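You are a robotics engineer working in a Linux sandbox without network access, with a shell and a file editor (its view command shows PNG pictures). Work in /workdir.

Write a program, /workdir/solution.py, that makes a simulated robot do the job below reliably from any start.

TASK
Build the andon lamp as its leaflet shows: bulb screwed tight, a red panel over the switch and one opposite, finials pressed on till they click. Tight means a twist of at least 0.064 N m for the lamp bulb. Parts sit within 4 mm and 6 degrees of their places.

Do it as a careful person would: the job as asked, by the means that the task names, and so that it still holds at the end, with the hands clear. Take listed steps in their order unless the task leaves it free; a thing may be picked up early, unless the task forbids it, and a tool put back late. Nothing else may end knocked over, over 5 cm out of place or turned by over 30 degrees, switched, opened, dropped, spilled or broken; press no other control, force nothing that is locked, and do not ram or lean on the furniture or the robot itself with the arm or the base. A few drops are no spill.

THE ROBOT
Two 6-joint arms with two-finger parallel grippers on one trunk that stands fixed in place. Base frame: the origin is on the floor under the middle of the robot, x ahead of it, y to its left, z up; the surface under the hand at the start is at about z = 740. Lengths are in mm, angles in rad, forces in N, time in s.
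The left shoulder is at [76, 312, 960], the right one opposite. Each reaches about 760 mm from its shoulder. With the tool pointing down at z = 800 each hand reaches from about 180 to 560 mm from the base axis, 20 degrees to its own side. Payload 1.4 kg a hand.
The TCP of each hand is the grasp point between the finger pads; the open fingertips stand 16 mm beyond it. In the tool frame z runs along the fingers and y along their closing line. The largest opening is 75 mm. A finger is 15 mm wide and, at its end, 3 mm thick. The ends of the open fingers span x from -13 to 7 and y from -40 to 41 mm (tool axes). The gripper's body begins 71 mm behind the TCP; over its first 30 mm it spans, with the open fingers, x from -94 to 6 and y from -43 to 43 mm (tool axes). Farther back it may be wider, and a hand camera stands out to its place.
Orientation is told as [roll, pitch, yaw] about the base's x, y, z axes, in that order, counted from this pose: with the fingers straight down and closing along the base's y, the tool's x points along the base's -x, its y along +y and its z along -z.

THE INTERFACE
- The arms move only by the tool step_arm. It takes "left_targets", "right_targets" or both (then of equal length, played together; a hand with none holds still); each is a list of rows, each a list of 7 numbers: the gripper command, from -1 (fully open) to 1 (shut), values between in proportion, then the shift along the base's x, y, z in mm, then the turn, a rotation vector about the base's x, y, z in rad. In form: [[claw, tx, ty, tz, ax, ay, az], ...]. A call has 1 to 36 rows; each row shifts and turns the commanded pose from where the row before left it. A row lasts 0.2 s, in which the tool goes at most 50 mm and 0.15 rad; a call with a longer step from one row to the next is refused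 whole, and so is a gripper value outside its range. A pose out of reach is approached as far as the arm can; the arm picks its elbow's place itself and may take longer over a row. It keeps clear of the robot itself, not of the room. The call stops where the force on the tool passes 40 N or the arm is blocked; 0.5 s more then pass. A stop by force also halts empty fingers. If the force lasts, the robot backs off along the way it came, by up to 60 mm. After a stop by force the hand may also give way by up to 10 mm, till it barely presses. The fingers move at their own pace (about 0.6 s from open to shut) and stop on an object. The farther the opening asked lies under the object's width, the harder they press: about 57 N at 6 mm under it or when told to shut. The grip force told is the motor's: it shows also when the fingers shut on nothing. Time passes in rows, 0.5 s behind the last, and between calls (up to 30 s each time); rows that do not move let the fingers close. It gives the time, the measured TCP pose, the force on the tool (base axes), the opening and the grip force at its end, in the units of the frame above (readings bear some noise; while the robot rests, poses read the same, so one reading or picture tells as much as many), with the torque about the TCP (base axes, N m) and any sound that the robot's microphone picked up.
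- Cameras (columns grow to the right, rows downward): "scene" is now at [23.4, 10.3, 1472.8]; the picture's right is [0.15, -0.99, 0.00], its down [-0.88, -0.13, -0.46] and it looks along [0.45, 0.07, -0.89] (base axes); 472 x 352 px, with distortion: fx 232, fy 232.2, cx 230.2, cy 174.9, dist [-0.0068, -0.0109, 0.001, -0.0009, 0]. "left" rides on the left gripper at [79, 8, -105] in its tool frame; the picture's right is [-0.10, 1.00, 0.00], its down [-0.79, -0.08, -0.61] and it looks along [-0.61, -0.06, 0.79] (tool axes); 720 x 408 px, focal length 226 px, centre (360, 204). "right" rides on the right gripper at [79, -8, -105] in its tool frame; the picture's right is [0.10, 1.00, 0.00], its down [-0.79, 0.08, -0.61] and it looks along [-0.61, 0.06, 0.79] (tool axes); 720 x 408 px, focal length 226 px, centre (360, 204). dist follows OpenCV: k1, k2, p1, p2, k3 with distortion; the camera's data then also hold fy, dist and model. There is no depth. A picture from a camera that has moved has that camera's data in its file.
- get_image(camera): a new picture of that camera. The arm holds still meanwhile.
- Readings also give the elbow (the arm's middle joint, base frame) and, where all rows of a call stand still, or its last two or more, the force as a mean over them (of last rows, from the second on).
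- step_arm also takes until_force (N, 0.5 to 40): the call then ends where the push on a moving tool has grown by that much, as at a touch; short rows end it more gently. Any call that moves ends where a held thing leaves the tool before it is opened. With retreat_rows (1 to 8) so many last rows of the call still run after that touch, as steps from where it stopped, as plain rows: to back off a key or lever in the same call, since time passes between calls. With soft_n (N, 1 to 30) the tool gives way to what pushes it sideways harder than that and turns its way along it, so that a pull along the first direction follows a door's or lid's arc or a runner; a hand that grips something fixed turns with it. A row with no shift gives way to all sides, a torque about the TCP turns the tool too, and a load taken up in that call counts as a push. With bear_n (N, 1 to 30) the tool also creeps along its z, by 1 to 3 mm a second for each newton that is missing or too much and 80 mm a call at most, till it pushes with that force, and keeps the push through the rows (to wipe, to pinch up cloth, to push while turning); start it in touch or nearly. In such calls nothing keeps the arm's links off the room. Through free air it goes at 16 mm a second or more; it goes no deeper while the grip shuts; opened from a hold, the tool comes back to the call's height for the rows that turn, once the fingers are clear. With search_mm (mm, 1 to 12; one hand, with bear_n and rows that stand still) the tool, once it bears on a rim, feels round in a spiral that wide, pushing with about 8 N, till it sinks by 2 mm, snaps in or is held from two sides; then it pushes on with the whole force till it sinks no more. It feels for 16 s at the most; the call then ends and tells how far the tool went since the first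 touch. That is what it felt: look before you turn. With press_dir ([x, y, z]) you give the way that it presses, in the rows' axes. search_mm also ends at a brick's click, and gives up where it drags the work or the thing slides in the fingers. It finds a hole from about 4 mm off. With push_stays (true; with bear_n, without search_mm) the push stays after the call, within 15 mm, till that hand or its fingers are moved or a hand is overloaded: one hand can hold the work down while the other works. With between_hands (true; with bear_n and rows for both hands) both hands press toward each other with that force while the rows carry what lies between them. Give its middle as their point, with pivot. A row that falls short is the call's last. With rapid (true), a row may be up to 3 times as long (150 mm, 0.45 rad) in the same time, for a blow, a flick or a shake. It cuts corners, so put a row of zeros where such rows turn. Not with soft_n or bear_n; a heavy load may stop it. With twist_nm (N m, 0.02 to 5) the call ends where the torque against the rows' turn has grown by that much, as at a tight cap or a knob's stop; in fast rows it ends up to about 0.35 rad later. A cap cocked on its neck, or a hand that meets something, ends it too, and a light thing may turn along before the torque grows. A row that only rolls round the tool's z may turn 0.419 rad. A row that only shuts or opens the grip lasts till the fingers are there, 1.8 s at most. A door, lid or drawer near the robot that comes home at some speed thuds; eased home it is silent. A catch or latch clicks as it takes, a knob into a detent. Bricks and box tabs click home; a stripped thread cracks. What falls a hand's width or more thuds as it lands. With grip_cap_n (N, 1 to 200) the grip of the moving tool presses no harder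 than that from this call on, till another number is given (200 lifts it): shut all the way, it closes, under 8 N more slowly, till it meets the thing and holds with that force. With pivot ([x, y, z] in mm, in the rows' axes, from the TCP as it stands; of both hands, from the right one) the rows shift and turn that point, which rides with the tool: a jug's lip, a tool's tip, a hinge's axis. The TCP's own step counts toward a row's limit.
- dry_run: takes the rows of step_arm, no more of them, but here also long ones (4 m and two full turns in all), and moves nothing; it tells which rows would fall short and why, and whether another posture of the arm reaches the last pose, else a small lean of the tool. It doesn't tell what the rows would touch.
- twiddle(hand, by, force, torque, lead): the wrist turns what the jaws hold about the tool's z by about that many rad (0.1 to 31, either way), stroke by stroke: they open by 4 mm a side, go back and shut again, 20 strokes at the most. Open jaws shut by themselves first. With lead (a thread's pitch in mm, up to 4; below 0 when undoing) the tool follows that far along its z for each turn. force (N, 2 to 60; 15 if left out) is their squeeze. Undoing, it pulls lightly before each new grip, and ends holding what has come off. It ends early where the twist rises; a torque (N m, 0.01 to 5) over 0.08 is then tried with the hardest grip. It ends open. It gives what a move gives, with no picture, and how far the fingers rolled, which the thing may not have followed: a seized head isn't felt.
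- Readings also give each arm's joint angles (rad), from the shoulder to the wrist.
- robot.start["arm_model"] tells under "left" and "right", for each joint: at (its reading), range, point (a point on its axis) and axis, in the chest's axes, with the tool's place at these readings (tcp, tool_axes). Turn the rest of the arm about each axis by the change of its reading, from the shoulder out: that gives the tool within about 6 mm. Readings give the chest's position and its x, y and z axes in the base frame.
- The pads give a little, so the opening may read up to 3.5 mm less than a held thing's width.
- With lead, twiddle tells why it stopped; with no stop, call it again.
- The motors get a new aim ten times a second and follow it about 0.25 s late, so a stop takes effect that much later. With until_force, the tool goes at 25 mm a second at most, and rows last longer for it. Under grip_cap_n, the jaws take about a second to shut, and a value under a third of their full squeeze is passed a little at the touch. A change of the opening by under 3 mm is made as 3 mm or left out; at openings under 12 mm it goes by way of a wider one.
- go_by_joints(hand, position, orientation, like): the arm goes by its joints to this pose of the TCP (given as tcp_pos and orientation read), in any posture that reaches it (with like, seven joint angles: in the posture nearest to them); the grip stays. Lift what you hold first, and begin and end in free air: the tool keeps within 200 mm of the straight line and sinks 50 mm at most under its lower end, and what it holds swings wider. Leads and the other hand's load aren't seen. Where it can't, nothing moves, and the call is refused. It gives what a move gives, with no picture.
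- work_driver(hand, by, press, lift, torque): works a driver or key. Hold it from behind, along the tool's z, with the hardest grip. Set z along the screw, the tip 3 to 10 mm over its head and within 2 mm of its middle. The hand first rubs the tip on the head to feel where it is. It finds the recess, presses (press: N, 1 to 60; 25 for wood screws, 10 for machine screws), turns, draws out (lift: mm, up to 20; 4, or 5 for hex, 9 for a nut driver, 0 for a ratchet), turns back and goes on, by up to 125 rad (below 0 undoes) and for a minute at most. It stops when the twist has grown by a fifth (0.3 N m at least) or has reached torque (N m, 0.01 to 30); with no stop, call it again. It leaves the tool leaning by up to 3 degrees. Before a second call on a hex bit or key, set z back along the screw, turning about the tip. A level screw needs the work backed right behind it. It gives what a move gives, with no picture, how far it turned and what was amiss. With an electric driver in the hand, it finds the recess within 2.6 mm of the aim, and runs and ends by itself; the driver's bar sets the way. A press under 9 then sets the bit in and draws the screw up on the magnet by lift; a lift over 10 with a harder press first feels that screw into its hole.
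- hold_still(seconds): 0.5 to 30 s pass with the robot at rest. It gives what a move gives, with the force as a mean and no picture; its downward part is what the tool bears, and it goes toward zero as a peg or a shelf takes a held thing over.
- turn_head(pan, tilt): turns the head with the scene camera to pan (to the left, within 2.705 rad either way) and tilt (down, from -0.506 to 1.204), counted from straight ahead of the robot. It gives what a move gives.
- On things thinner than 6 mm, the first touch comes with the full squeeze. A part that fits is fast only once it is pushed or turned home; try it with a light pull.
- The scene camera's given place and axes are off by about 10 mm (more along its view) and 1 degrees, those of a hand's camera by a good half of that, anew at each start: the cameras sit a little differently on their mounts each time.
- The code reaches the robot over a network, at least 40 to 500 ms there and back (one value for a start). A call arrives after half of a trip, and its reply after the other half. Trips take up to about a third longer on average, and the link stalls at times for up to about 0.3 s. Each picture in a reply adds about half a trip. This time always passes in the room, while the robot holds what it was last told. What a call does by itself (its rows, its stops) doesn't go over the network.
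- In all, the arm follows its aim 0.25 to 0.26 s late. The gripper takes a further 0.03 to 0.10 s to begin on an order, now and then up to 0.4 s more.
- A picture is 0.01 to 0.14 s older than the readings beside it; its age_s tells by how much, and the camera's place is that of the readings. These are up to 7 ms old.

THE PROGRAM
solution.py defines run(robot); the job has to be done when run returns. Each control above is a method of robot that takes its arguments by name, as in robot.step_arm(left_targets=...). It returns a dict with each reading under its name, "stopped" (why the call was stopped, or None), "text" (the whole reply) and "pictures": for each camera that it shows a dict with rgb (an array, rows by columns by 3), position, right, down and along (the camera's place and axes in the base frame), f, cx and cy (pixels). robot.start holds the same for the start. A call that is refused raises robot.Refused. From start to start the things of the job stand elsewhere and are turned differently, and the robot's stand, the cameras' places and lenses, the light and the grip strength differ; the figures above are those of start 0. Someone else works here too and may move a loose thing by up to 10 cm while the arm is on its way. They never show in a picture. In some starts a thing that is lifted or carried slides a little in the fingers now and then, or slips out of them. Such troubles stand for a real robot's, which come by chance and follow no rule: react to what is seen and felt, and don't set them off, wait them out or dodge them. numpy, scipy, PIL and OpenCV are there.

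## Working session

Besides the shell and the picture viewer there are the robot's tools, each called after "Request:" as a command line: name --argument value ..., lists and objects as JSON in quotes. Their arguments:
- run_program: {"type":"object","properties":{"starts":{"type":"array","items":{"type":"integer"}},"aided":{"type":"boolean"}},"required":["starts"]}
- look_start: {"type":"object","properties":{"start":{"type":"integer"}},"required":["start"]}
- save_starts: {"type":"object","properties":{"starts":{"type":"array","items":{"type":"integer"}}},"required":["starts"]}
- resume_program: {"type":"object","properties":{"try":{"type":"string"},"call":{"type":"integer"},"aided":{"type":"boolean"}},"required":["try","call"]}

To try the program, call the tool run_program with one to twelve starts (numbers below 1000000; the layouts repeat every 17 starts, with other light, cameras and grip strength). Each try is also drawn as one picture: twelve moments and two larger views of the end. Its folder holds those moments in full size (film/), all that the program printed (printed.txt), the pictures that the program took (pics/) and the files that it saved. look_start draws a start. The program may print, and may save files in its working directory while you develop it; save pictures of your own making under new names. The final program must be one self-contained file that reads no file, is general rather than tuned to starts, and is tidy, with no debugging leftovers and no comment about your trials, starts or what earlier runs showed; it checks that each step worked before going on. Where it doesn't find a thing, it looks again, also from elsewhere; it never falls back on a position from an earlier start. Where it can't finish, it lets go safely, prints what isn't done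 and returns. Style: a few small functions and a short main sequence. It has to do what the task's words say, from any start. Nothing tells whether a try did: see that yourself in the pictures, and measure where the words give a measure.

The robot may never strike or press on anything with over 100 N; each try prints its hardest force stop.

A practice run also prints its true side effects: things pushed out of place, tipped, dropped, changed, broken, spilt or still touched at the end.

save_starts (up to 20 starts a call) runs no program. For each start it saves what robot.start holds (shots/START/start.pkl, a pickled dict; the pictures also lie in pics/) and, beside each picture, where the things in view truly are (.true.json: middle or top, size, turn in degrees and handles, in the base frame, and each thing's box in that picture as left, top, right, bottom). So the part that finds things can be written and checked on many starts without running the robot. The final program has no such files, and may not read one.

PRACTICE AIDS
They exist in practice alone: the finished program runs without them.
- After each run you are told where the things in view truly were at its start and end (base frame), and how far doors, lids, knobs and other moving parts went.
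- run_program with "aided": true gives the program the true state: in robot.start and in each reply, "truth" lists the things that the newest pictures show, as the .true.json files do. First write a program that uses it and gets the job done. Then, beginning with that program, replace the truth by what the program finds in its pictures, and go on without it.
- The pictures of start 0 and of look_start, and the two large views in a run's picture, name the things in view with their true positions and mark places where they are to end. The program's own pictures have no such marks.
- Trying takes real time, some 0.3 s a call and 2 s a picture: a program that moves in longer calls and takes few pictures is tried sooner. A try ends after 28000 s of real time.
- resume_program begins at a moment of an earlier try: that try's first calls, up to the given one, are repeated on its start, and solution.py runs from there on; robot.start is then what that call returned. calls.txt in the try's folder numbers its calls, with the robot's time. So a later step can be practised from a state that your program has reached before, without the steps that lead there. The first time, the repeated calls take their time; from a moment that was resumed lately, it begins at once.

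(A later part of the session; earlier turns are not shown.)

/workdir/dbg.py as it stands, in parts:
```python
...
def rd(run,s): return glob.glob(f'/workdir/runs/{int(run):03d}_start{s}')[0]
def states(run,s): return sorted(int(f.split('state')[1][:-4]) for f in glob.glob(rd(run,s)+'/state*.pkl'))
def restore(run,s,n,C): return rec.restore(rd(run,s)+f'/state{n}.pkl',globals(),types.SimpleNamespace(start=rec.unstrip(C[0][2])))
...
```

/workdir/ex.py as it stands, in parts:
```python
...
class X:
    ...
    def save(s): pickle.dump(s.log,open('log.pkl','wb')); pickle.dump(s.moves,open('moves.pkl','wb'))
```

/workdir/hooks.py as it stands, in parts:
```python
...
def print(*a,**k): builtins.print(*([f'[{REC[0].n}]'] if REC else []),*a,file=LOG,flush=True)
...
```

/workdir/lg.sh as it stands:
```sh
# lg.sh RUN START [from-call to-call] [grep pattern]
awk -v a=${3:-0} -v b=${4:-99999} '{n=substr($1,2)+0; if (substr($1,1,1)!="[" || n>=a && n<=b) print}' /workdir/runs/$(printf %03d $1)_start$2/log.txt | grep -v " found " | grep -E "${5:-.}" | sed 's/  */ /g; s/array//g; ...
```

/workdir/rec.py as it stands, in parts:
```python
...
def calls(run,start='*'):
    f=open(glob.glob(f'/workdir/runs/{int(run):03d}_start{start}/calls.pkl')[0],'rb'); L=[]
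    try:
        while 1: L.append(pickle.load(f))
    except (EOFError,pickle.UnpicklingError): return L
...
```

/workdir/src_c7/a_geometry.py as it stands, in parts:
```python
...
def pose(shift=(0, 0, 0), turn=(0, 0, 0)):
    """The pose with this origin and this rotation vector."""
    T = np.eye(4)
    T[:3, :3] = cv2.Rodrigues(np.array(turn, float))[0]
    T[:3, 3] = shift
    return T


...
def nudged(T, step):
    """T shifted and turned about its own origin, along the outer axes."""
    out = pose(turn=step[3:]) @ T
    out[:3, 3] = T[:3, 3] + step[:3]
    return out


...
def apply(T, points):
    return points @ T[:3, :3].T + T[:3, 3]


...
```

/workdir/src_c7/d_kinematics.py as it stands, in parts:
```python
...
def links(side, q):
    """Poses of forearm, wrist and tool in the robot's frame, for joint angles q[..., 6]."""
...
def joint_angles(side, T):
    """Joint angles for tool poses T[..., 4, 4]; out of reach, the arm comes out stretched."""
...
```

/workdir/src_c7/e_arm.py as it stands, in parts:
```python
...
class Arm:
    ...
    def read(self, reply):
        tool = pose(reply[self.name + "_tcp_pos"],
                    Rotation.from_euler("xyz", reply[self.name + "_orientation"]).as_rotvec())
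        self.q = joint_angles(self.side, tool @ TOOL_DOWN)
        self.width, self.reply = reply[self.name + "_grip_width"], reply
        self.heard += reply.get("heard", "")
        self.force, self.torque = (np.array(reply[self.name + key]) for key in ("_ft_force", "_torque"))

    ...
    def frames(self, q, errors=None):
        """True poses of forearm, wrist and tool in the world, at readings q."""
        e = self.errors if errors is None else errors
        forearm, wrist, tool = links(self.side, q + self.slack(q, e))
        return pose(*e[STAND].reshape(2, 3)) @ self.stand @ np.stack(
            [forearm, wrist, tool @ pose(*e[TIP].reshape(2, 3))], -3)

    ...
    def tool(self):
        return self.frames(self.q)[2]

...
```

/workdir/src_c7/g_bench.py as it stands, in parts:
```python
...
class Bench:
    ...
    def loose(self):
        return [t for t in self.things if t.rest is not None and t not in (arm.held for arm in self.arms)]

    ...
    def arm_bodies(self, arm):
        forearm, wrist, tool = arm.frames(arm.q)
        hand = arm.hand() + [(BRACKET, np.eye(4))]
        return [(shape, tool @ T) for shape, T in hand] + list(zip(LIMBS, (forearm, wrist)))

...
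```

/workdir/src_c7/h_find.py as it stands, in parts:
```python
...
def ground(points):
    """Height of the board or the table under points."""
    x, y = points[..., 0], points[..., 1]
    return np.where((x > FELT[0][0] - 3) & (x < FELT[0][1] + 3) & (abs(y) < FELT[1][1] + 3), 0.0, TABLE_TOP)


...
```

View /workdir/v/a.png

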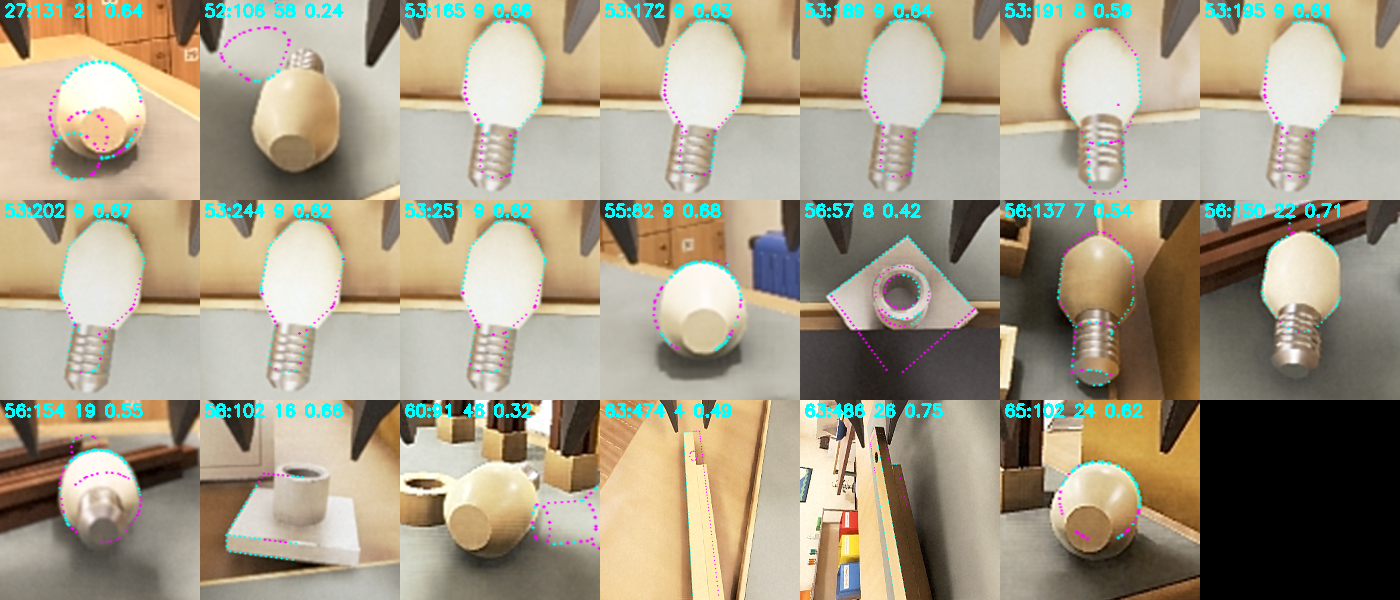

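```bash
cd /workdir && for s in 52 53 55 56 57 58 60 63 64 65; do grep -E "^\[[0-9]+\] (==|  check)" runs/022_start$s/log.txt | awk '/==/{k=$3" "$4} /check/{print k, $0}' | sed 's/  */ /g; s/array//g; s/\[ /[/g; s/\. / /g; s/\.\]/]/g; s/ \]/]/g' | python -c "
import sys,re
for l in sys.stdin:
    m=re.match(r'(\w+).*check (\S+) (\S+) (\d+) \[(.*?)\] (\S+) (\d+) \[(.*?)\] ?(.*)',l)
    a=[float(x) for x in m[8].split()]
    print('$s',m[1][:4],m[3],m[4],m[6],'%.0f/%.0f'%(sum(x*x for x in a[:3])**.5,sum(x*x for x in a[3:])**.5/17.45),re.sub(r'[(),]','',m[9])[:28])
"; done | sort -k2,2 -s | awk '{k=$2; $2=""; o[k]=o[k]" |"$0} END{for(k in o) print k":"o[k]}' | cut -c1-1500; grep -h -i -E "setback" runs/022_start*/log.txt runs/021_start*/log.txt | sed 's/.*setback: //; s/[0-9.]\+/N/g' | sort | uniq -c | sort -rn | cut -c1-200; cat t42.py
```

```text
lipp: |52  0.84 454 0.87 2/0 [-0.2 -0.9 0.5] -94.0 0 |52  0.7 433 0.74 1/1 [1.2 -0.1 0.5] -94.0 0 |63  0.85 409 0.92 2/1 [1.1 1.3 0.5] -91.0 0 |63  0.67 420 0.75 3/1 [1.9 -1.9 0.5] -91.0 0 |65  0.68 239 0.74 2/0 [1.1 -1.8 0.5] -88.0 0 |65  0.7 371 0.7 1/0 [-0.1 -0.7 0.5] -88.0 0
fini: |63  0.68 130 0.49 10/2 [0.7 -1.5 0.4] -4.0 0 |63  0.57 111 0.85 1/1 [-0.3 110.2 0.4] -4.0 0 |65  0.63 113 0.49 10/2 [0.5 -1.7 0.4] 125.0 0 |65  0.79 87 0.73 2/0 [-3.7 108.8 0.4] 125.0 0 |65  0.62 128 0.65 1/4 [109.4 2.8 0.4] 125.0 0 |65  0.75 116 0.29 11/1 [105.8 114.1 0.4] 125.0 0
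red: |52  0.0 0 0.0 2/1 [0.7 0.8 0.2] -93.0 0 |52  0.03 3 0.52 2/1 [0.1 -1.4 0.2] -94.0 0 |60  0.71 153 0.79 23/1 [-0.1 0.2 0.2] -85.0 0 |60  0.0 0 0.49 1/0 [0.5 -1.3 0.2] -86.0 0 |63  0.0 0 0.0 4/0 [0.7 0.3 0.2] -90.0 0 |63  0.36 6 0.0 1/2 [-0 -2.1 0.2] -91.0 0 |65  0.0 0 0.0 1/1 [0.1 -0.1 0.2] -88.0 0 |65  0.0 0 0.3 1/0 [0.1 -0.5 0.2] -88.0 0
plai: |52  0.65 262 0.71 3/1 [0.8 -0.9 0] 176.0 0 |52  0.57 342 0.85 2/1 [-0.6 0.8 0] -4.0 0 |63  0.74 315 0.78 2/1 [1.1 -0.3 0] 0.0 0 |63  0.7 288 0.77 2/1 [1.3 -0.2 0] 0.0 0 |65  0.59 352 0.63 3/1 [0.6 0.5 0] -178.0 0 |65  0.71 331 0.74 2/0 [-0.2 0.5 0] 2.0 0
bulb: |52  0.45 297 0.54 3/2 [0.1 -0.3 0.3] -165.0 0 |55  0.06 276 0.05 7/4 [-52.6 -30.3 -26.7] -136.0 9 |56  0.02 269 0.32 15/10 [189.4 73.2 -73.7] 80.0 90 |60  0.51 303 0.55 3/1 [0.2 0.6 0.3] 156.0 0 |63  0.1 286 0.2 7/9 [1.4 -0.4 0.3] -170.0 0 |65  0.48 288 0.51 3/2 [0.6 -0.1 0.3] 141.0 0
batt: |52  0.0 0 0.33 7/4 [-0.1 -0.3 -1.3] -94.0 0 |53  0.06 3 0.04 7/0 [1 0.9 -1.3] 91.0 0 |55  0.85 42 0.02 9/1 [0.9 -0 -1.3] -90.0 0 |56  0.0 0 0.48 6/3 [0.4 3.2 -1.3] -90.0 0 |57  0.0 0 0.24 8/1 [1.1 0.4 -1.3] 90.0 0 |58  0.86 42 0.26 10/4 [0.6 0.7 -1.3] -90.0 0 |60  0.18 3 0.39 9/1 [-0 -0.1 -1.3] 93.0 0 |63  0.0 0 0.53 7/4 [-0.6 -0.3 -1.3] 89.0 0 |64  0.0 0 0.0 2/1 [0.8 -0.3 -1.3] -90.0 0 |65  0.07 3 0.06 2/4 [1.1 1.2 -1.3] -88.0 0
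hold: |52  0.6 427 0.68 3/1 [0.6 0.3 -0.2] 176.0 0 |53  0.64 436 0.75 2/1 [0.1 0.1 -0.2] -89.0 0 |55  0.57 416 0.7 2/2 [0.8 0 -0.2] -90.0 0 |56  0.68 452 0.7 1/2 [0.6 1.1 -0.2] -90.0 0 |60  0.71 387 0.81 3/0 [-0.3 -0 -0.2] -87.0 0 |63  0.48 434 0.59 1/2 [0.6 0.5 -0.2] 90.0 0 |64  0.66 400 0.76 2/1 [0.3 1 -0.2] 90.0 0 |65  0.56 498 0.64 1/2 [1.3 -0 -0.2] 2.0 0
post: |52  0.84 472 0.87 1/1 [0.1 -0.7 0.3] -94.0 0 |52  0.77 379 0.78 1/0 [0.2 0.2 0.3] -94.0 0 |52  0.67 369 0.71 1/0 [0.8 1.4 0.3] -4.0 0 |52  0.66 331 0.64 2/1 [1.4 0.4 0.3] -94.0 0 |60  0.89 656 0.91 1/3 [0.9 -0.6 0.3] -87.0 0 |60  0.83 457 0.87 1/0 [0.4 0.5 0.3] -86.0 0 |60  0.82 508 0.8 2/3 [0.3 -0.3 0.3] 4.0 0 |60  0.64 357 0.7 3/0 [0.3 0.3 0.3] -86.0 0 |63  0.88 577 0.9 1/1 [-0.5 -0.1 0.3] -90.0 0 |63  0.74 374 0.75 1/1 [-0 -0.1 0.3] -91.0 0 |63  0.69 352 0.74 1/0 [-0.1 -0.1 0.3] 0.0 0 |63  0.76 334 0.72 2/0 [0 0.1 0.3] -91.0 0 |65  0.83 437 0.86 2/0 [-0.2 0.3 0.3] -88.0 0 |65  0.64 301 0.66 3/0 [0.2 -0 0.3] -88.0 0 |65  0.74 286 0.77 4/0 [0.4 -0.1 0.3] -88.0 0 |65  0.48 260 0.3 5/5 [0.3 0 0.3] -88.0 0
crea: |52  0.59 66 0.77 1/2 [1.4 0.1 0.2] -4.0 0 |52  0.37 21 0.31 3/6 [-0 -0.2 0.2] -4.0 0 |60  0.47 63 0.47 3/2 [1.5 0.3 0.2] 4.0 0 |63  0.73 18 0.74 1/1 [2.4 -0.7 0.2] -1.0 0 |63  0.0 0 0.0 1/0 [0.5 0.3 0.2] 0.0 0 |65  0.47 18 0.66 1/1 [2.3 -0.5 0.2] 2.0 0 |65  0.0 0 0.0 2/0 [1.1 -0.1 0.2] 2.0 0
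     59 no grasp reaches the part
     28 no bulb is in sight
     17 no free way for the arm
     13 the right arm was stopped: stopped in row N (right hand): the arm was blocked; the commanded pose is now the measured one
     12 the fingers do not get round the bulb
     10 the finial lies otherwise than it seemed
     10 the cream panel does not go in
      6 the fingers missed the bulb
      6 the battery is not where it was
      5 the right arm was stopped: stopped in row N (right hand): the force on the tool passed its limit at N N (the readings are from after the stop); the commanded pose is now the measured one
      5 the red panel does not go in
      4 the right arm was stopped: stopped in row N (right hand): the arm was blocked (hand on something outside); the commanded pose is now the measured one
      4 the bulb lies otherwise than it seemed
      3 the post is not where it was
      3 the plain rail does not go in
      3 the lipped rail does not go in
      3 the left arm was stopped: stopped in row N (left hand): the arm was blocked (hand on something outside); the commanded pose is now the measured one
      3 the bulb is not where it was
      2 the post does not go in
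      2 the holder lies otherwise than it seemed
      1 the right arm was stopped: stopped in row N (right hand): the held thing left the tool; the commanded pose is now the measured one
      1 the lipped rail lies otherwise than it seemed
      1 the left arm was stopped: stopped in row N (left hand): the arm was blocked; the commanded pose is now the measured one
      1 the finial is not where it was
      1 the fingers do not get round the battery
      1 the battery lies otherwise than it seemed
      1 the battery does not go in
      1 out of the right arm's reach
      1 out of the left arm's reach
from t16 import *
def give(arm,q,F=30):
    T=links(arm.side,q[:,None]+1e-4*np.eye(7,6,-1))[2]; p=apply_each(T,np.array([0,0,13.]))
    g=-(p[:,1:,2]-p[:,:1,2])/1e-4*F/STIFFNESS; A=links(arm.side,q+g)[2]
    return norm((A-T[:,0])[:,:3,3],axis=1),Rotation.from_matrix((A@inv(T[:,0]))[:,:3,:3]).magnitude(),reach_left(q+g)
for s in (5,14,1,0,4,10):
    b=fake(s); b.base.pose=pose(-40*X*(lay.base(s)[0]>450)); o=f'{s} {lay.base(s)[:2]} '
    for seat in b.seats[:-4]:
        p=Thing(seat.kind,seat.pose); p.seated=True; seat.part=p; b.things.append(p)
    for seat in b.seats[-4:]:
        H=grasps('finial'); H=H[H['width']<17]; best=[]
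        for arm in b.arms:
            tool=(alike('finial',seat.pose)[:1,None]@H['tool']).reshape(-1,4,4); q,r=arm.angles(tool); ok=(r>.03)&(tool[:,2,2]<0)
            if not ok.any(): continue
            q,tool=q[ok],tool[ok]; ok=arm_clearance(arm,q,b.obstacles(),29)>1; q,tool=q[ok],tool[ok]
            d,a,r=give(arm,q); use=np.maximum(d/145,a/.49)+(r<-.05)*9; i=use.argmin(); best.append((30/use[i],arm.name[0],np.degrees(np.arccos(-tool[i,2,2])),(use<1).sum()))
        o+=' | '+' '.join('%s%.0fN t%.0f n%d'%(x[1],x[0],x[2],x[3]) for x in best)
    print(o)
```

```bash
cd /workdir && grep -H "left the tool" runs/0*/log.txt | cut -c1-60; for f in runs/02[12]_start*/log.txt; do awk -v f=$f '/ move /{k=$3} / grasp /{ if ($4>$3+0.1 && $4>0.4) print f, k, $0}' $f | sed 's/  */ /g; s/runs.//; s/.log.txt//; s/\[ /[/g' | cut -c1-150; done | head -50
```

```text
runs/022_start52/log.txt:[560]   setback: the right arm was 
021_start18 [40] at grasp [1.6 1.3 3.9 4. -8.3 2.8] [-3.6 -1.8 -0.6] 
021_start18 [54] at grasp [-1.2 -0.8 -0.7 3.6 5. 2.2] [-1.1 0.2 -0.8] 
021_start18 [64] setback: no grasp reaches the part
021_start18 [64] setback: no grasp reaches the part
021_start18 [64] setback: no grasp reaches the part
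021_start18 [64] setback: no grasp reaches the part
021_start18 [64] setback: no grasp reaches the part
021_start18 [64] setback: no grasp reaches the part
021_start18 [64] setback: no grasp reaches the part
021_start18 [64] setback: no grasp reaches the part
021_start18 [64] setback: no grasp reaches the part
021_start18 [64] setback: no grasp reaches the part
021_start18 [64] setback: no grasp reaches the part
021_start18 [64] setback: no grasp reaches the part
021_start18 [64] setback: no grasp reaches the part
021_start18 [64] setback: no grasp reaches the part
021_start18 [64] Giving up: no grasp reaches the part. Not done: battery, holder, bulb, post, post, post, post, red panel, red panel, cream panel, cre
021_start22 battery [54] at grasp [1.1 0. 1.1 2.6 0.2 2.6] [0.3 -0.2 0.4] (array([-1.3, 0.8, -2.4]), -76.0, 0)
021_start22 holder [69] at grasp [-0.8 -0.6 0.4 1.4 3.1 -5.8] [-0.9 -0.1 0.1] (array([1.1, 0.4, -3.2]), 127.0, 15)
021_start22 post [678] at grasp [-1.2 -0.9 -2.3 2.9 5. -3.3] [0.7 0.6 -0.8] (array([-0.1, -0.2, 0.1]), -90.0, 0)
021_start27 [53] at grasp [0.9 -0.6 1.5 -3.5 -6. -4.4] [5.1 -2. -1. ] 
021_start27 battery [65] at grasp [0.2 -0.3 1.1 -2.9 -1. -1. ] [0.5 -0.6 0.1] (array([0.4, -0.3, -0.2]), 107.0, 0)
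021_start27 holder [79] at grasp [1.3 0. 0.8 -2. -2.6 -0.7] [-0.6 0.1 -0.5] (array([1.9, -1.4, -2.1]), 125.0, 0)
021_start27 bulb [107] at grasp [0. 0.2 1.3 1.6 -0.5 -0.7] [1.3 0.8 -0.8] (array([-1.1, 0.4, -0.2]), 12.0, 90)
021_start27 bulb [132] at grasp [0.6 0.9 -1.5 1.3 -2.4 0. ] [-1.5 0.5 0.3] (array([0.1, 0.7, -0.2]), 163.0, 90)
021_start27 post [232] at grasp [-2.1 2.2 -1.6 1.2 6.6 -3.2] [-2.2 2.4 -0.8] (array([0.1, 0.4, 0. ]), -87.0, 0)
021_start27 post [250] at grasp [0.8 -0.2 -1.3 3.1 -3.5 1. ] [0.6 1.1 -0.1] (array([-0. , -0.1, 0. ]), -91.0, 0)
021_start27 post [267] at grasp [0. -0.5 -1.2 1.4 -0.8 0.1] [0.4 -0.2 -0.2] (array([0. , -0.2, 0. ]), -90.0, 0)
021_start27 post [283] at grasp [-0.7 -0.7 1.5 -0.9 -3.7 -3.9] [-1.8 0.1 0.2] (array([0.2, -0.4, 0.1]), -90.0, 0)
021_start27 red [300] at grasp [1.2 0.1 0. -1.4 -2.4 0.5] [0. 0.1 -0.4] (array([0.2, -0.4, -0. ]), -90.0, 2)
022_start52 [32] at grasp [-1.4 -1.5 -1.4 -4.2 4.3 -0.4] [-3.6 -2.7 -0.5] 
022_start52 battery [49] at grasp [0.2 -0. 4.6 -2.9 -1.1 -2.9] [-1.5 1. -0.5] (array([1. , 0.5, 4.6]), 91.0, 36)
022_start52 battery [64] at grasp [-0.6 0.4 -0.8 2.4 3.4 -3.9] [-0.9 0.5 0.5] 
022_start52 battery [74] at grasp [-1.1 -1. -0.9 -1.8 3.5 -0.8] [0.8 -1.2 -0.2] (array([-0.4, -0.2, -0.1]), 89.0, 0)
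022_start52 holder [92] at grasp [-0.7 -1.1 0.6 -0.5 0.5 0.2] [-0.9 -0.9 0.4] (array([0.6, 0.4, -1.8]), -123.0, 0)
022_start52 bulb [108] at grasp [-1.3 0.4 -0.1 2.5 -0.9 2. ] [0.6 -0.4 0.7] (array([0.5, 0. , -0.2]), 55.0, 90)
022_start52 post [208] at grasp [1. 0.9 0.8 -1.8 -0.6 2.6] [-0.1 0.3 -0.2] (array([0.1, 0. , 0.1]), -90.0, 0)
022_start52 post [224] at grasp [-1.1 -0.5 0.9 -1.2 0.3 1.1] [-2.1 0.2 -0.9] (array([0.1, -0. , 0. ]), -90.0, 0)
022_start52 post [248] at grasp [-1.4 -1.4 -2.1 -1.6 7.9 -1.2] [0. 0.1 -0.7] (array([0.2, -0.1, 0. ]), -90.0, 0)
022_start52 post [271] at grasp [-1. 1. 0.1 2.1 5. 0.1] [-0.3 -1.1 -0.8] (array([0.1, 0. , -0. ]), -90.0, 0)
022_start52 red [286] at grasp [-0.4 -0.4 -0.4 -3.4 1.7 0.4] [-0.4 0.5 -0.9] (array([0.2, 0.1, 0. ]), -90.0, 1)
022_start52 red [335] at grasp [0.8 -0.6 -0.5 -0.5 -1.9 -6.6] [-0.5 0.2 -0.4] (array([1.3, -0.1, 0. ]), -90.0, 0)
022_start52 cream [356] at grasp [-0.5 0.5 -2. 1.9 7. -3.4] [-0.6 0.5 -0.1] (array([1.3, -0.7, 0. ]), -90.0, 0)
022_start52 cream [403] at grasp [-1.3 0.3 -1. 1.9 4.1 0.6] [-2.4 -0.5 -1.1] (array([1.5, -0.8, 0.1]), -90.0, 0)
022_start52 plain [426] at grasp [0.7 1. -0.8 4.4 -1.8 -0.1] [1.5 1.2 -1.1] (array([-0.6, 0.5, -0.4]), 172.0, 0)
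022_start52 plain [442] at grasp [1.7 0.8 -0.1 0.9 -0.5 5.6] [2.1 0.4 0.1] (array([-0.2, -0.4, -0.5]), -12.0, 0)
022_start52 lipped [460] at grasp [-1.3 -1.5 -1.6 -0.2 3.7 -0.4] [-3.1 -1.6 0.5] (array([1.1, 0.1, 1.8]), -75.0, 0)
022_start52 lipped [484] at grasp [0.1 -0.8 -0.2 -1.7 -1.5 3.2] [-0.2 -0.6 -0.2] (array([-0.6, 0.9, 1.7]), -21.0, 0)
022_start52 finial [503] at grasp [-1.2 0.5 0. -0.8 1.6 3.7] [-0.1 -1.1 0. ] (array([-34.7, 297.7, -0.1]), 93.0, 0)
022_start52 finial [571] at grasp [-0.5 0.2 -0.9 1.4 1.9 -2.1] [0.2 0.4 -0.3] (array([0.7, -0. , -0.1]), 93.0, 0)
```

```bash
cd /workdir && W=170 ./lg.sh 22 53 158 176; echo; W=170 ./lg.sh 22 60 0 9999 "setback|==|move" | tail -32 | head -18; cat t28.py
```

```text
[158] down [-0.9 -1 0.4 -3.6 -2.3 1.1] 5.5 [-3.8 -3.1 3.1] [-7 4 -1] 
[162] check 0.77 0.64 436 [-0 -0.2 0.7 -0.4 -0.7 -0.5] 0.75 374 [-0.3 -0.1 2.4 -8.5 -5.7 -0.5] (([0.1, 0.1, -0.2]), -89.0, 0)
[162] == bulb [0 0] call 162 t=536 cpu=174
[162] move bulb right 4.4 [7.1 -456 13.1] to [-33.1 -0.1 78.7] None [48 75] 32.0
[165] seen 0.64 0.58 0.33 1 True [-0.3 -0.1 -0.2 -0.3 2.9 -7.8]
[167] at grasp [3.2 -8.9 15.1 -23.1 -13.6 -12.4] [1 -3.7 4.2] (([0.3, -0.9, 0]), -73.0, 123)
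[170] setback: the fingers do not get round the bulb
[170] move bulb right 4.4 [6.7 -456.1 13] to [-33.1 -0.1 78.7] None [48 75] 32.0
[172] seen 0.58 0.57 0.31 1 True [0.3 -0.4 -0 0.1 -0.1 -1.6]
[174] at grasp [1.2 -14 14 -27.8 -7.1 -22.3] [-4.8 2.3 5.2] (([-0 , -0.5, 0.1]), -73.0, 123)

[214] == post [55 -55] call 214 t=770 cpu=153
[214] move post right 2.6 [75 -230 88] to [12.6 -49.3 103.7] None [35 35] 18.0
[230] == post [-55 55] call 230 t=826 cpu=161
[230] move post right 2.6 [75 -290 88] to [-104 53.5 103.7] None [35 35] 18.0
[247] == post [-55 -55] call 247 t=882 cpu=166
[247] move post right 2.2 [75 -350 88] to [-97.1 -58.4 103.7] None [20 20] 18.0
[263] == red panel [55 0] call 263 t=932 cpu=170
[263] move red panel left 7.4 [-157 170 62] to [8 5.2 97.8] None [45 45] 4.0
[282] setback: the red panel does not go in
[282] move red panel left 8.6 [-48.8 0 34.5] to [8.8 5.3 117.8] None [180 45] 3.0
[297] == red panel [-55 0] call 297 t=1045 cpu=179
[297] move red panel left 4.8 [-17 170 62] to [-101.1 -3.4 97.8] None [40 40] 4.0
[319] == cream panel [0 55] call 319 t=1112 cpu=184
[319] move cream panel left 1.9 [-87 170 62] to [-50.6 56.3 97.8] None [30 30] 4.0
[339] == cream panel [0 -55] call 339 t=1175 cpu=190
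[339] setback: no grasp reaches the part
[339] setback: no grasp reaches the part
[339] setback: no grasp reaches the part
from dbg import *
import t27
run,s,n=sys.argv[1:4]; C=rec.calls(run,s); b,_=restore(run,s,n,C); b.base.pose=pose(-float(os.environ.get("D",0))*X)@b.base.pose
for a in b.arms: print(a.errors[ZERO]*1e3)
for p in b.things:
    if p.kind.startswith(sys.argv[4]) and not p.seated:
        print(p.kind,twist(p.pose),p.rest,pick_price(b,p,b.obstacles([p])))
        t27.show(b,p,grasps(p.kind),n=2)
        if p.kind in COMPACT: t27.show(b,p,grasps_askew(p),n=2)
```

```bash
cd /workdir && export OMP_NUM_THREADS=1 && for f in runs/02[12]_start*/log.txt; do awk -v f=$f '/ move /{k=$3} /\]   grasp /{ if ($4>$3+0.1 && $4>0.4) print f, k, $0}' $f | sed 's/  */ /g; s/runs.//; s/.log.txt//; s/\[ /[/g; s/\[[^]]*\] \[/[/2' | cut -c1-110; done | head -24; cat t27.py t30.py; cat > t51.py <<'E'
from dbg import *
C=rec.calls(22,53); b,_=restore(22,53,162,C)
bulb=[t for t in b.things if t.kind=='bulb'][0]; print(bulb.pose)
a=b.arms[1]
for u in (165,166,167,168):
    if 'left_tcp_pos' in C[u][2]:
        a.read(C[u][2]); print(u,C[u][0],a.tool[:3].round(2).tolist(),a.width,a.force,a.torque,(a.q).round(2))
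    print([l for l in C[u][2]['text'].split('\n') if not l.startswith(('time','left','right','chest','head pan','truth'))][:3])
print([(t.kind,t.pose[:3,3].round()) for t in b.loose()])
E
python t51.py
```

```text
022_start52 finial [594] grasp 0.46 0.62 119 [-0.9 -0. -0.6 -0.3 -0. 0.2] [-0.6 -0. -1.2 -3.2 -184.5 1.2]
022_start57 finial [45] grasp 0.5 0.68 126 [0.4 -0.1 0.4 0.2 -1.1 0.8] [0.1 -0. 0.4 4. 139.6 6.2]
022_start57 battery [60] grasp 0.29 0.68 207 [-0.1 -0. -0. 1.3 0.1 -3.1] [-2.6 0.3 1.1 15.9 -95.9 -6.2]
022_start63 battery [37] grasp 0.59 0.73 228 [-0.1 -0.3 -0.6 -0.9 -3.5 -6.2] [-0.4 -0.4 0. -6.2 -42.2 -12.2]
022_start63 lipped [481] grasp 0.74 0.86 136 [-0.3 0.1 -0.3 0.6 0. -1.6] [-0.7 0.1 -0.9 4.6 39.9 1.9]
022_start63 finial [606] grasp 0.48 0.74 117 [0.9 0. 0.8 -0.4 -1. -0.1] [0.6 0. 1.4 -1.1 -95.4 1.2]
022_start63 finial [662] grasp 0.41 0.52 88 [0.9 -0. 0.6 0.3 -0.7 -0.3] [0.1 0. 2.4 -2.1 82.6 2.7]
022_start65 finial [35] grasp 0.55 0.66 118 [-0.8 0. -0.4 -0.1 -1.2 0. ] [0.2 0.1 -1.4 4. -94.1 0. ]
022_start65 bulb [110] grasp 0.6 0.77 291 [-0.8 0. 0.4 -0.3 1.5 -0.3] [-1. 0.1 2.2 6. 48.7 0.3]
from t16 import *
def diag(b,arm,part,T,holds,rise,without=()):
    tool=T@holds['tool']; back=-holds['approach']
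    q,reach=arm.angles(np.stack([tool,tool@slid(back/2,Z),tool@slid(back,Z),raised(tool,rise/2),raised(tool,rise)]))
    ok=reach[0]>-.1; room=np.full((5,len(holds)),-99.)
    if ok.any(): room[:,ok]=arm_clearance(arm,q[:,ok].reshape(-1,6),b.obstacles([part,*without]),np.tile(holds['width'][ok]+SPARE,5)).reshape(5,-1)
    return reach,room,tool,q
def show(b,p,H,T=None,n=3,rise=LIFT,without=()):
    T=p.pose if T is None else T
    for a in b.arms:
        r,m,t,q=diag(b,a,p,T,H,rise,without); ab=height_of_hand(a,t,H['width']+SPARE)
        sc=np.minimum(np.minimum(r.min(0)*100,m.min(0)),ab)
        for i in np.argsort(-sc)[:n]:
            if sc[i]>-40:
                tool=t[i]; names=[(u.kind,round(float(arm_clearance(a,q[:,i],Obstacles([(u.shape,u.pose)]),H['width'][i]+SPARE).min()))) for u in b.things if u is not p and u not in without and u.kind not in('table','board')]
                print(a.name,H['width'][i].round(),'tilt',round(np.degrees(np.arccos(-tool[2,2].clip(-1,1)))),r[:,i],m[:,i].round(),'above',ab[i].round(1),[x for x in names if x[1]<4][:3])
if __name__=='__main__':
    s=int(sys.argv[1]); b=fake(s)
    b.base.pose=pose(-float(os.environ.get("D",40))*X)
    print('leaflet',twist([t for t in b.things if t.kind=='leaflet'][0].pose))
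    for p in b.loose():
        if p.kind.startswith(sys.argv[2]):
            print(p.kind,twist(p.pose),pick_price(b,p,b.obstacles([p])))
            if len(sys.argv)>3 and pick_price(b,p,b.obstacles([p]))<7: continue
            show(b,p,grasps(p.kind)); show(b,p,grasps_askew(p),n=2)
"""clearance along recorded moves: t30.py RUN START STATE calls..."""
from dbg import *
run,s,n=sys.argv[1:4]; C=rec.calls(run,s); b,_=restore(run,s,n,C)
for u in map(int,sys.argv[4:]):
    name,k,r=C[u]
    if name!='step_arm': print(u,name,k); continue
    a=b.arms['right_targets' in k]; rows=np.array(k[a.name+'_targets']); prev=[c[2] for c in C[:u] if 'left_tcp_pos' in c[2]][-1]; a.read(prev)
    T=links(a.side,a.q)[2]; Q=[a.q]
    for row in rows: T=nudged(T,row[1:]); Q.append(joint_angles(a.side,T))
    Q=np.array(Q); Qd=np.concatenate([np.linspace(p,q,4)[:-1] for p,q in zip(Q,Q[1:])]); a.read(r)
    res=[(round(float(m.min())),t.kind,t.pose[:2,3].round(),int(m.argmin())//3) for t in b.things for m in [arm_clearance(a,Qd,Obstacles([(t.shape,t.pose)]),a.width)] if m.min()<15.5]
    print(u,a.name,len(rows),'t',round(r['time']-prev['time'],1),a.frames(Q[0])[2][:3,3].round(),a.tool[:3,3].round(),'end err',(Q[-1]-a.q).round(2),sorted(res,key=lambda x:x[0])[:3],r['text'].split('\n')[0][:80] if r['stopped'] else '')
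[[   0.02    1.     -0.03    7.09]
 [   0.5    -0.03   -0.86 -456.02]
 [  -0.86    0.     -0.51   13.11]
 [   0.      0.      0.      1.  ]]
['taken']
166 step_arm [[-0.03, 0.96, 0.27, -12.22], [0.7, -0.17, 0.69, -506.05], [0.71, 0.21, -0.67, 45.0]] 45.2 [-1.5  0.5  0. ] [-0.04 -0.02  0.02] [-0.67  1.25  0.95  1.26  0.81  0.85]
[]
167 step_arm [[-0.04, 0.96, 0.29, 6.45], [0.73, -0.18, 0.67, -479.1], [0.69, 0.24, -0.69, 27.49]] 45.2 [ 1.  -3.7  4.2] [-0.48  0.3   0.07] [-0.6   1.21  1.09  1.04  0.8   0.96]
[]
168 step_arm [[-0.04, 0.96, 0.29, 6.45], [0.73, -0.18, 0.67, -479.1], [0.69, 0.24, -0.69, 27.49]] 45.2 [ 0.  -2.9  4.1] [-0.46  0.3   0.06] [-0.6   1.21  1.09  1.04  0.8   0.96]
[]
[('bulb', array([   7., -456.,   13.])), ('plain rail', array([ 34., 457.,   1.])), ('plain rail', array([-50., 274.,   5.])), ('lipped rail', array([ 40., 366.,  11.])), ('lipped rail', array([-139.,  434.,   11.])), ('finial', array([-204.,   48.,    9.])), ('finial', array([  30., -136.,    9.])), ('finial', array([-117., -407.,    9.])), ('finial', array([-145., -166.,    9.])), ('post', array([-124., -287.,    9.]))]
```

```bash
cd /workdir && python - <<'E'
from PIL import Image
import glob
print(glob.glob('runs/022_start53/film/*')[:14])
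a=Image.open('shots/2/pics/000_scene.png').resize((944,704)); a.save('v/a.png')
E
```

```text
['runs/022_start53/film/03_128s.png', 'runs/022_start53/film/01_24s.png', 'runs/022_start53/film/04_165s.png', 'runs/022_start53/film/11_773s.png', 'runs/022_start53/film/05_207s.png', 'runs/022_start53/film/10_657s.png', 'runs/022_start53/film/00_0s.png', 'runs/022_start53/film/08_438s.png', 'runs/022_start53/film/06_252s.png', 'runs/022_start53/film/09_555s.png', 'runs/022_start53/film/07_332s.png', 'runs/022_start53/film/02_55s.png']
```

View /workdir/v/a.png

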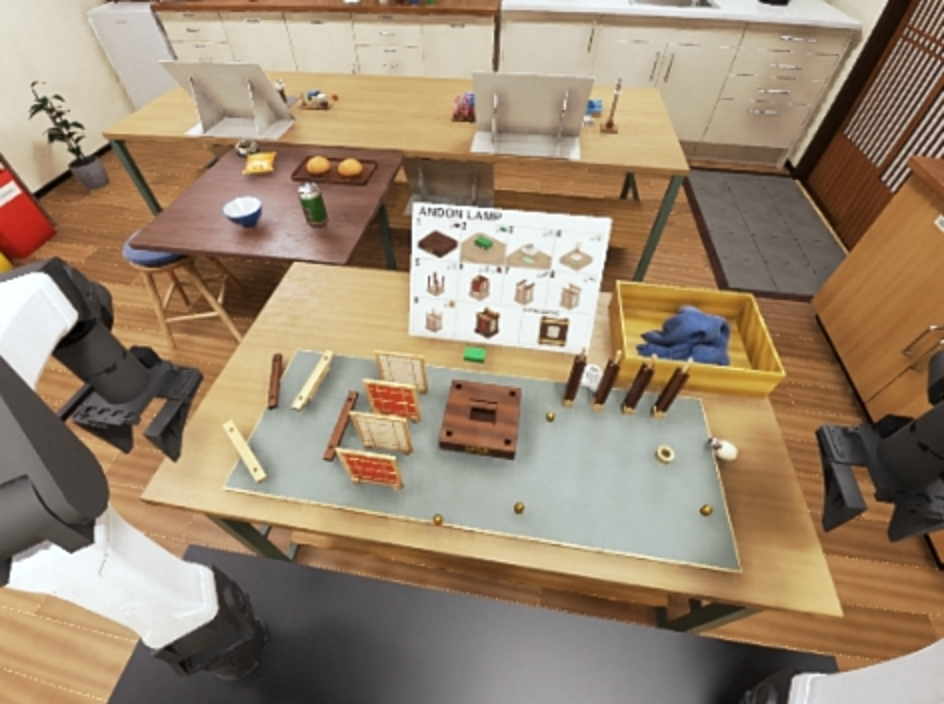

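```bash
cd /workdir && python - <<'E'
from PIL import Image
ims=[Image.open(f'runs/022_start53/film/{n}.png') for n in ('09_555s','10_657s')]
print(ims[0].size)
W,H=ims[0].size
o=Image.new('RGB',(2*W,H))
for i,a in enumerate(ims): o.paste(a,(i*W,0))
o.thumbnail((1400,700)); o.save('v/a.png')
E
W=170 ./lg.sh 22 53 170 260 "at grasp|move"
```

```text
(640, 400)
[170] move bulb right 4.4 [6.7 -456.1 13] to [-33.1 -0.1 78.7] None [48 75] 32.0
[174] at grasp [1.2 -14 14 -27.8 -7.1 -22.3] [-4.8 2.3 5.2] (([-0 , -0.5, 0.1]), -73.0, 123)
[177] move bulb right 4.4 [7 -456.5 12.9] to [-33.1 -0.1 78.7] None [48 75] 32.0
[187] move bulb right 4.4 [6.4 -456.2 12.9] to [-33.1 -0.1 78.7] None [48 75] 32.0
[189] move bulb right 3.2 [9.9 -452.7 5.1] to [-33.1 -0.1 78.7] None [25 65] 32.0
[191] move bulb right 5.1 [6.2 -458 12.7] to [-51 -253.6 16.2] 0 [22 20] 32.0
[193] move bulb right 4.4 [6.4 -456.2 12.9] to [-33.1 -0.1 78.7] None [48 75] 32.0
[197] at grasp [0.2 -12 13.4 -27.7 -2.1 -19.9] [-0.1 -3.7 6.2] (([1.3, 3.5, 0.1]), -73.0, 123)
[200] move bulb right 4.4 [5.7 -460.5 12.9] to [-33.1 -0.1 78.7] None [48 75] 32.0
[204] at grasp [0.1 -12.9 14 -21.7 -0.3 -16] [-3 -4.3 6] (([1 , 1.9, 0]), -73.0, 123)
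[207] move bulb right 4.4 [6 -458.9 13] to [-33.1 -0.1 78.7] None [48 75] 32.0
[211] at grasp [1.6 -10.4 14.6 -17.7 -3.5 -13.1] [-4.3 -0.1 5.1] (([0.2, -0.7, 0.1]), -73.0, 123)
[214] move bulb right 4.4 [6.8 -456.3 12.9] to [-33.1 -0.1 78.7] None [48 75] 32.0
[218] at grasp [0.6 -11.8 13.4 -32.8 -1.8 -13.6] [-0.5 -2.5 4.7] (([0.5, 0.7, 0.1]), -73.0, 123)
[221] move bulb right 4.4 [6.5 -457.7 12.9] to [-33.1 -0.1 78.7] None [48 75] 32.0
[225] at grasp [-0.2 -9 14.3 -20.2 1.3 -14.8] [-3.3 0.4 5.1] (([0.7, 2.2, 0.1]), -73.0, 123)
[228] move bulb right 4.4 [6.3 -459.2 12.9] to [-33.1 -0.1 78.7] None [48 75] 32.0
[232] at grasp [2.4 -12.3 13.4 -28.7 -0.2 -18.6] [0 -3.5 6.6] (([1.2, 2.1, 0.1]), -73.0, 123)
[235] move bulb right 4.4 [5.8 -459.1 12.9] to [-33.1 -0.1 78.7] None [48 75] 32.0
[239] at grasp [2.5 -9.2 15.3 -18.2 -9.1 -14.4] [-2.6 0 4.2] (([1.1, 1.5, 0]), -73.0, 123)
[242] move bulb right 4.4 [5.9 -458.5 13] to [-33.1 -0.1 78.7] None [48 75] 32.0
[246] at grasp [-0.1 -13 13.6 -25.3 0.4 -19.9] [-6.4 1.5 5.1] (([1.4, 3.7, 0.1]), -73.0, 123)
[249] move bulb right 4.4 [5.6 -460.7 12.9] to [-33.1 -0.1 78.7] None [48 75] 32.0
[253] at grasp [0.3 -11.3 13.5 -27.4 3.1 -13.2] [-4.5 0.3 4.9] (([1., 2., 0]), -73.0, 123)
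[256] move bulb right 4.4 [6 -459 13] to [-33.1 -0.1 78.7] None [48 75] 32.0
[260] at grasp [1 -11.2 14.3 -19.8 8.2 -13.9] [-2.8 -0.8 5] (([0.9, 3.2, 0.1]), -73.0, 123)
```

View /workdir/v/a.png

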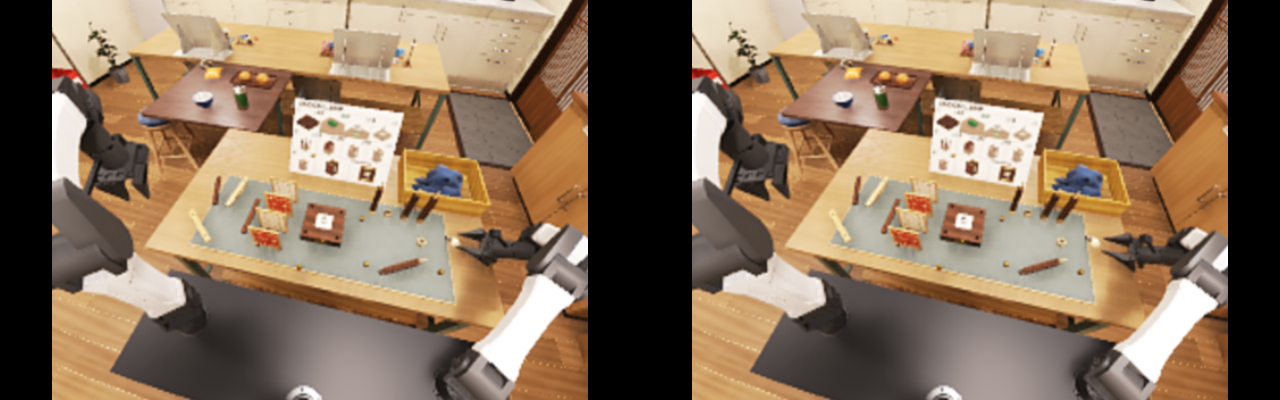

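```bash
cd /workdir && export OMP_NUM_THREADS=1 && cat > t51.py <<'E'
from dbg import *
C=rec.calls(22,53); b,_=restore(22,53,162,C); a=b.arms[1]
np.set_printoptions(precision=3,suppress=True,linewidth=200)
for u in (167,174,197,204,211,218):
    rows=np.array(C[u][1]['right_targets']); a.read([c[2] for c in C[:u] if 'left_tcp_pos' in c[2]][-1]); T=links(a.side,a.q)[2]
    for row in rows: T=nudged(T,row[1:])
    q=joint_angles(a.side,T); a.read(C[u][2]); print(u,len(rows),'cmd',q,'err',(a.q-q)*1e3,a.force,a.torque,C[u][2]['right_joint angles'] if 'right_joint angles' in C[u][2] else '')
print(a.frames(a.q)[:,:3,3], a.stand[:3,3], C[u][2]['right_elbow'])
for sh,T in b.arm_bodies(a): p=apply(T,sh.points); print(p[p[:,2].argmin()])
print(C[u][2]['text'][:300])
E
python t51.py
```

```text
167 14 cmd [-0.59   1.244  1.096  1.03   0.785  0.953] err [-10.685 -36.927  -4.863  13.076  10.94    5.51 ] [ 1.  -3.7  4.2] [-0.48  0.3   0.07] [-0.6, 1.208, 0.0, 1.091, 1.042, 0.796, 0.96]
174 14 cmd [-0.591  1.245  1.095  1.03   0.784  0.954] err [-21.441 -35.449  -7.278  15.946  18.532   6.456] [-4.8  2.3  5.2] [-0.49  0.27  0.  ] [-0.613, 1.211, 0.0, 1.086, 1.047, 0.801, 0.96]
197 14 cmd [-0.601  1.238  1.108  1.018  0.782  0.957] err [-18.422 -39.033   2.461  12.616  20.911   8.071] [-0.1 -3.7  6.2] [-0.67  0.46  0.08] [-0.62, 1.199, 0.0, 1.108, 1.031, 0.805, 0.965]
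204 14 cmd [-0.598  1.233  1.119  1.009  0.783  0.965] err [-20.358 -28.84  -18.203  34.646  18.354  -1.048] [-3.  -4.3  6. ] [-0.57  0.36 -0.05] [-0.62, 1.201, 0.0, 1.107, 1.038, 0.801, 0.967]
211 14 cmd [-0.591  1.239  1.107  1.019  0.782  0.956] err [-15.036 -28.374 -18.604  32.929  12.97    0.987] [-4.3 -0.1  5.1] [-0.62  0.31 -0.06] [-0.606, 1.21, 0.0, 1.091, 1.051, 0.796, 0.956]
218 14 cmd [-0.595  1.236  1.112  1.014  0.783  0.962] err [-16.267 -36.708  -5.988  19.571  26.187   3.415] [-0.5 -2.5  4.7] [-0.42  0.31  0.  ] [-0.611, 1.199, 0.0, 1.107, 1.033, 0.81, 0.965]
[[-214.57  -505.314  305.148]
 [ -44.457 -623.955  111.7  ]
 [   3.374 -483.558   25.987]] [-497.972  -75.022 -751.   ] [278.1, -452.9, 1055.9]
[  29.788 -481.914   15.628]
[ -16.017 -473.106    4.731]
[ -52.27  -586.993   18.04 ]
[ -31.348 -590.489   32.845]
[ -46.07  -559.695   84.369]
[-108.369 -627.839  113.945]
[ -44.349 -678.771   64.581]
time: 679.1
left_tcp_pos: [252.8, 483.0, 1063.7]
left_orientation: [0.082, -0.234, 0.414]
left_ft_force: [0.7, 0.1, -0.1]
left_torque: [0.01, 0.03, 0.01]
left_grip_width: 41.9
left_gripper_force: 0.0
left_joint angles: [-0.705, -0.04, 0.0, 1.515, 1.419, 1.583, -0.284]
left_elbow: [67.0, 306.0, 1223.
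```

```bash
cd /workdir && export OMP_NUM_THREADS=1 && cat > t52.py <<'E'
from dbg import *
import re
P=np.array([(-94,43,-71),(-94,-43,-71.)]); out=[]
for run,s in [(21,22),(21,27)]+[(22,s) for s in (52,53,55,56,57,58,60,63,64,65)]:
    C=rec.calls(run,s); S=states(run,s); cur=None
    for l in open(rd(run,s)+'/log.txt'):
        m=re.match(r'\[(\d+)\]\s+at grasp \[(.*?)\]',l)
        if m:
            u=int(m[1]); k=max([x for x in S if x<=u]+S[:1])
            if k!=cur: b,_=restore(run,s,k,C); cur=k
            a=b.arms['right_targets' in C[u][1]]; a.read(C[u][2]); p=apply(a.tool,P); h=p[:,2]-ground(p); i=h.argmin()
            out.append((round(h[i],1),s,u,a.name[0],p[i,:2].round(),a.tool[2,:3].round(2),np.array(m[2].split(),float)[:3],round(a.width)))
for o in sorted(out,key=lambda o:o[0])[:26]:
    if o[1]!=53 or o[2]<170: print(*o)
E
python t52.py
```

```text
12.5 53 167 r [ -52. -587.] [ 0.69  0.24 -0.69] [ 3.2 -8.9 15.1] 45
13.2 63 703 r [-235. -496.] [ 0.71  0.   -0.71] [-0.7 -0.3  0.3] 27
14.1 63 641 r [ -20. -280.] [ 0.64 -0.   -0.77] [ 1.  -1.1  1.7] 29
45.3 52 460 l [ 83. 486.] [ 0.5   0.03 -0.87] [-1.3 -1.5 -1.6] 31
45.3 65 519 r [-178. -203.] [ 0.42  0.   -0.91] [0.6 0.  0.7] 28
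49.0 64 633 r [ 116. -414.] [ 0.71 -0.01 -0.71] [-1.   0.3 -1.1] 31
53.1 63 126 r [ -70. -274.] [ 0.37 -0.06 -0.93] [-0.2 -0.2  1.1] 45
54.4 63 452 l [-29. 354.] [ 0.33  0.07 -0.94] [-0.1  0.5 -0.9] 30
55.7 63 777 r [  37. -355.] [ 0.34  0.   -0.94] [-0.8  2.1 -0.4] 27
58.0 63 601 r [  60. -489.] [ 0.42 -0.   -0.91] [-0.8 -0.2  2.2] 28
78.6 53 147 r [ -91. -172.] [ 0.25 -0.   -0.97] [-0.   1.3  2.1] 38
79.5 55 54 l [-64. -42.] [ 0.18 -0.   -0.98] [-0.4  0.2  0.3] 43
84.4 57 55 l [-104. -225.] [ 0.09  0.09 -0.99] [-1.6  2.9 -3.5] 43
90.2 65 29 l [-207.   14.] [-0.    0.01 -1.  ] [ 0.2 -0.8 -1.8] 29
90.9 65 421 l [ 50. 595.] [ 0. -0. -1.] [-1.4 -0.5  0.5] 30
```

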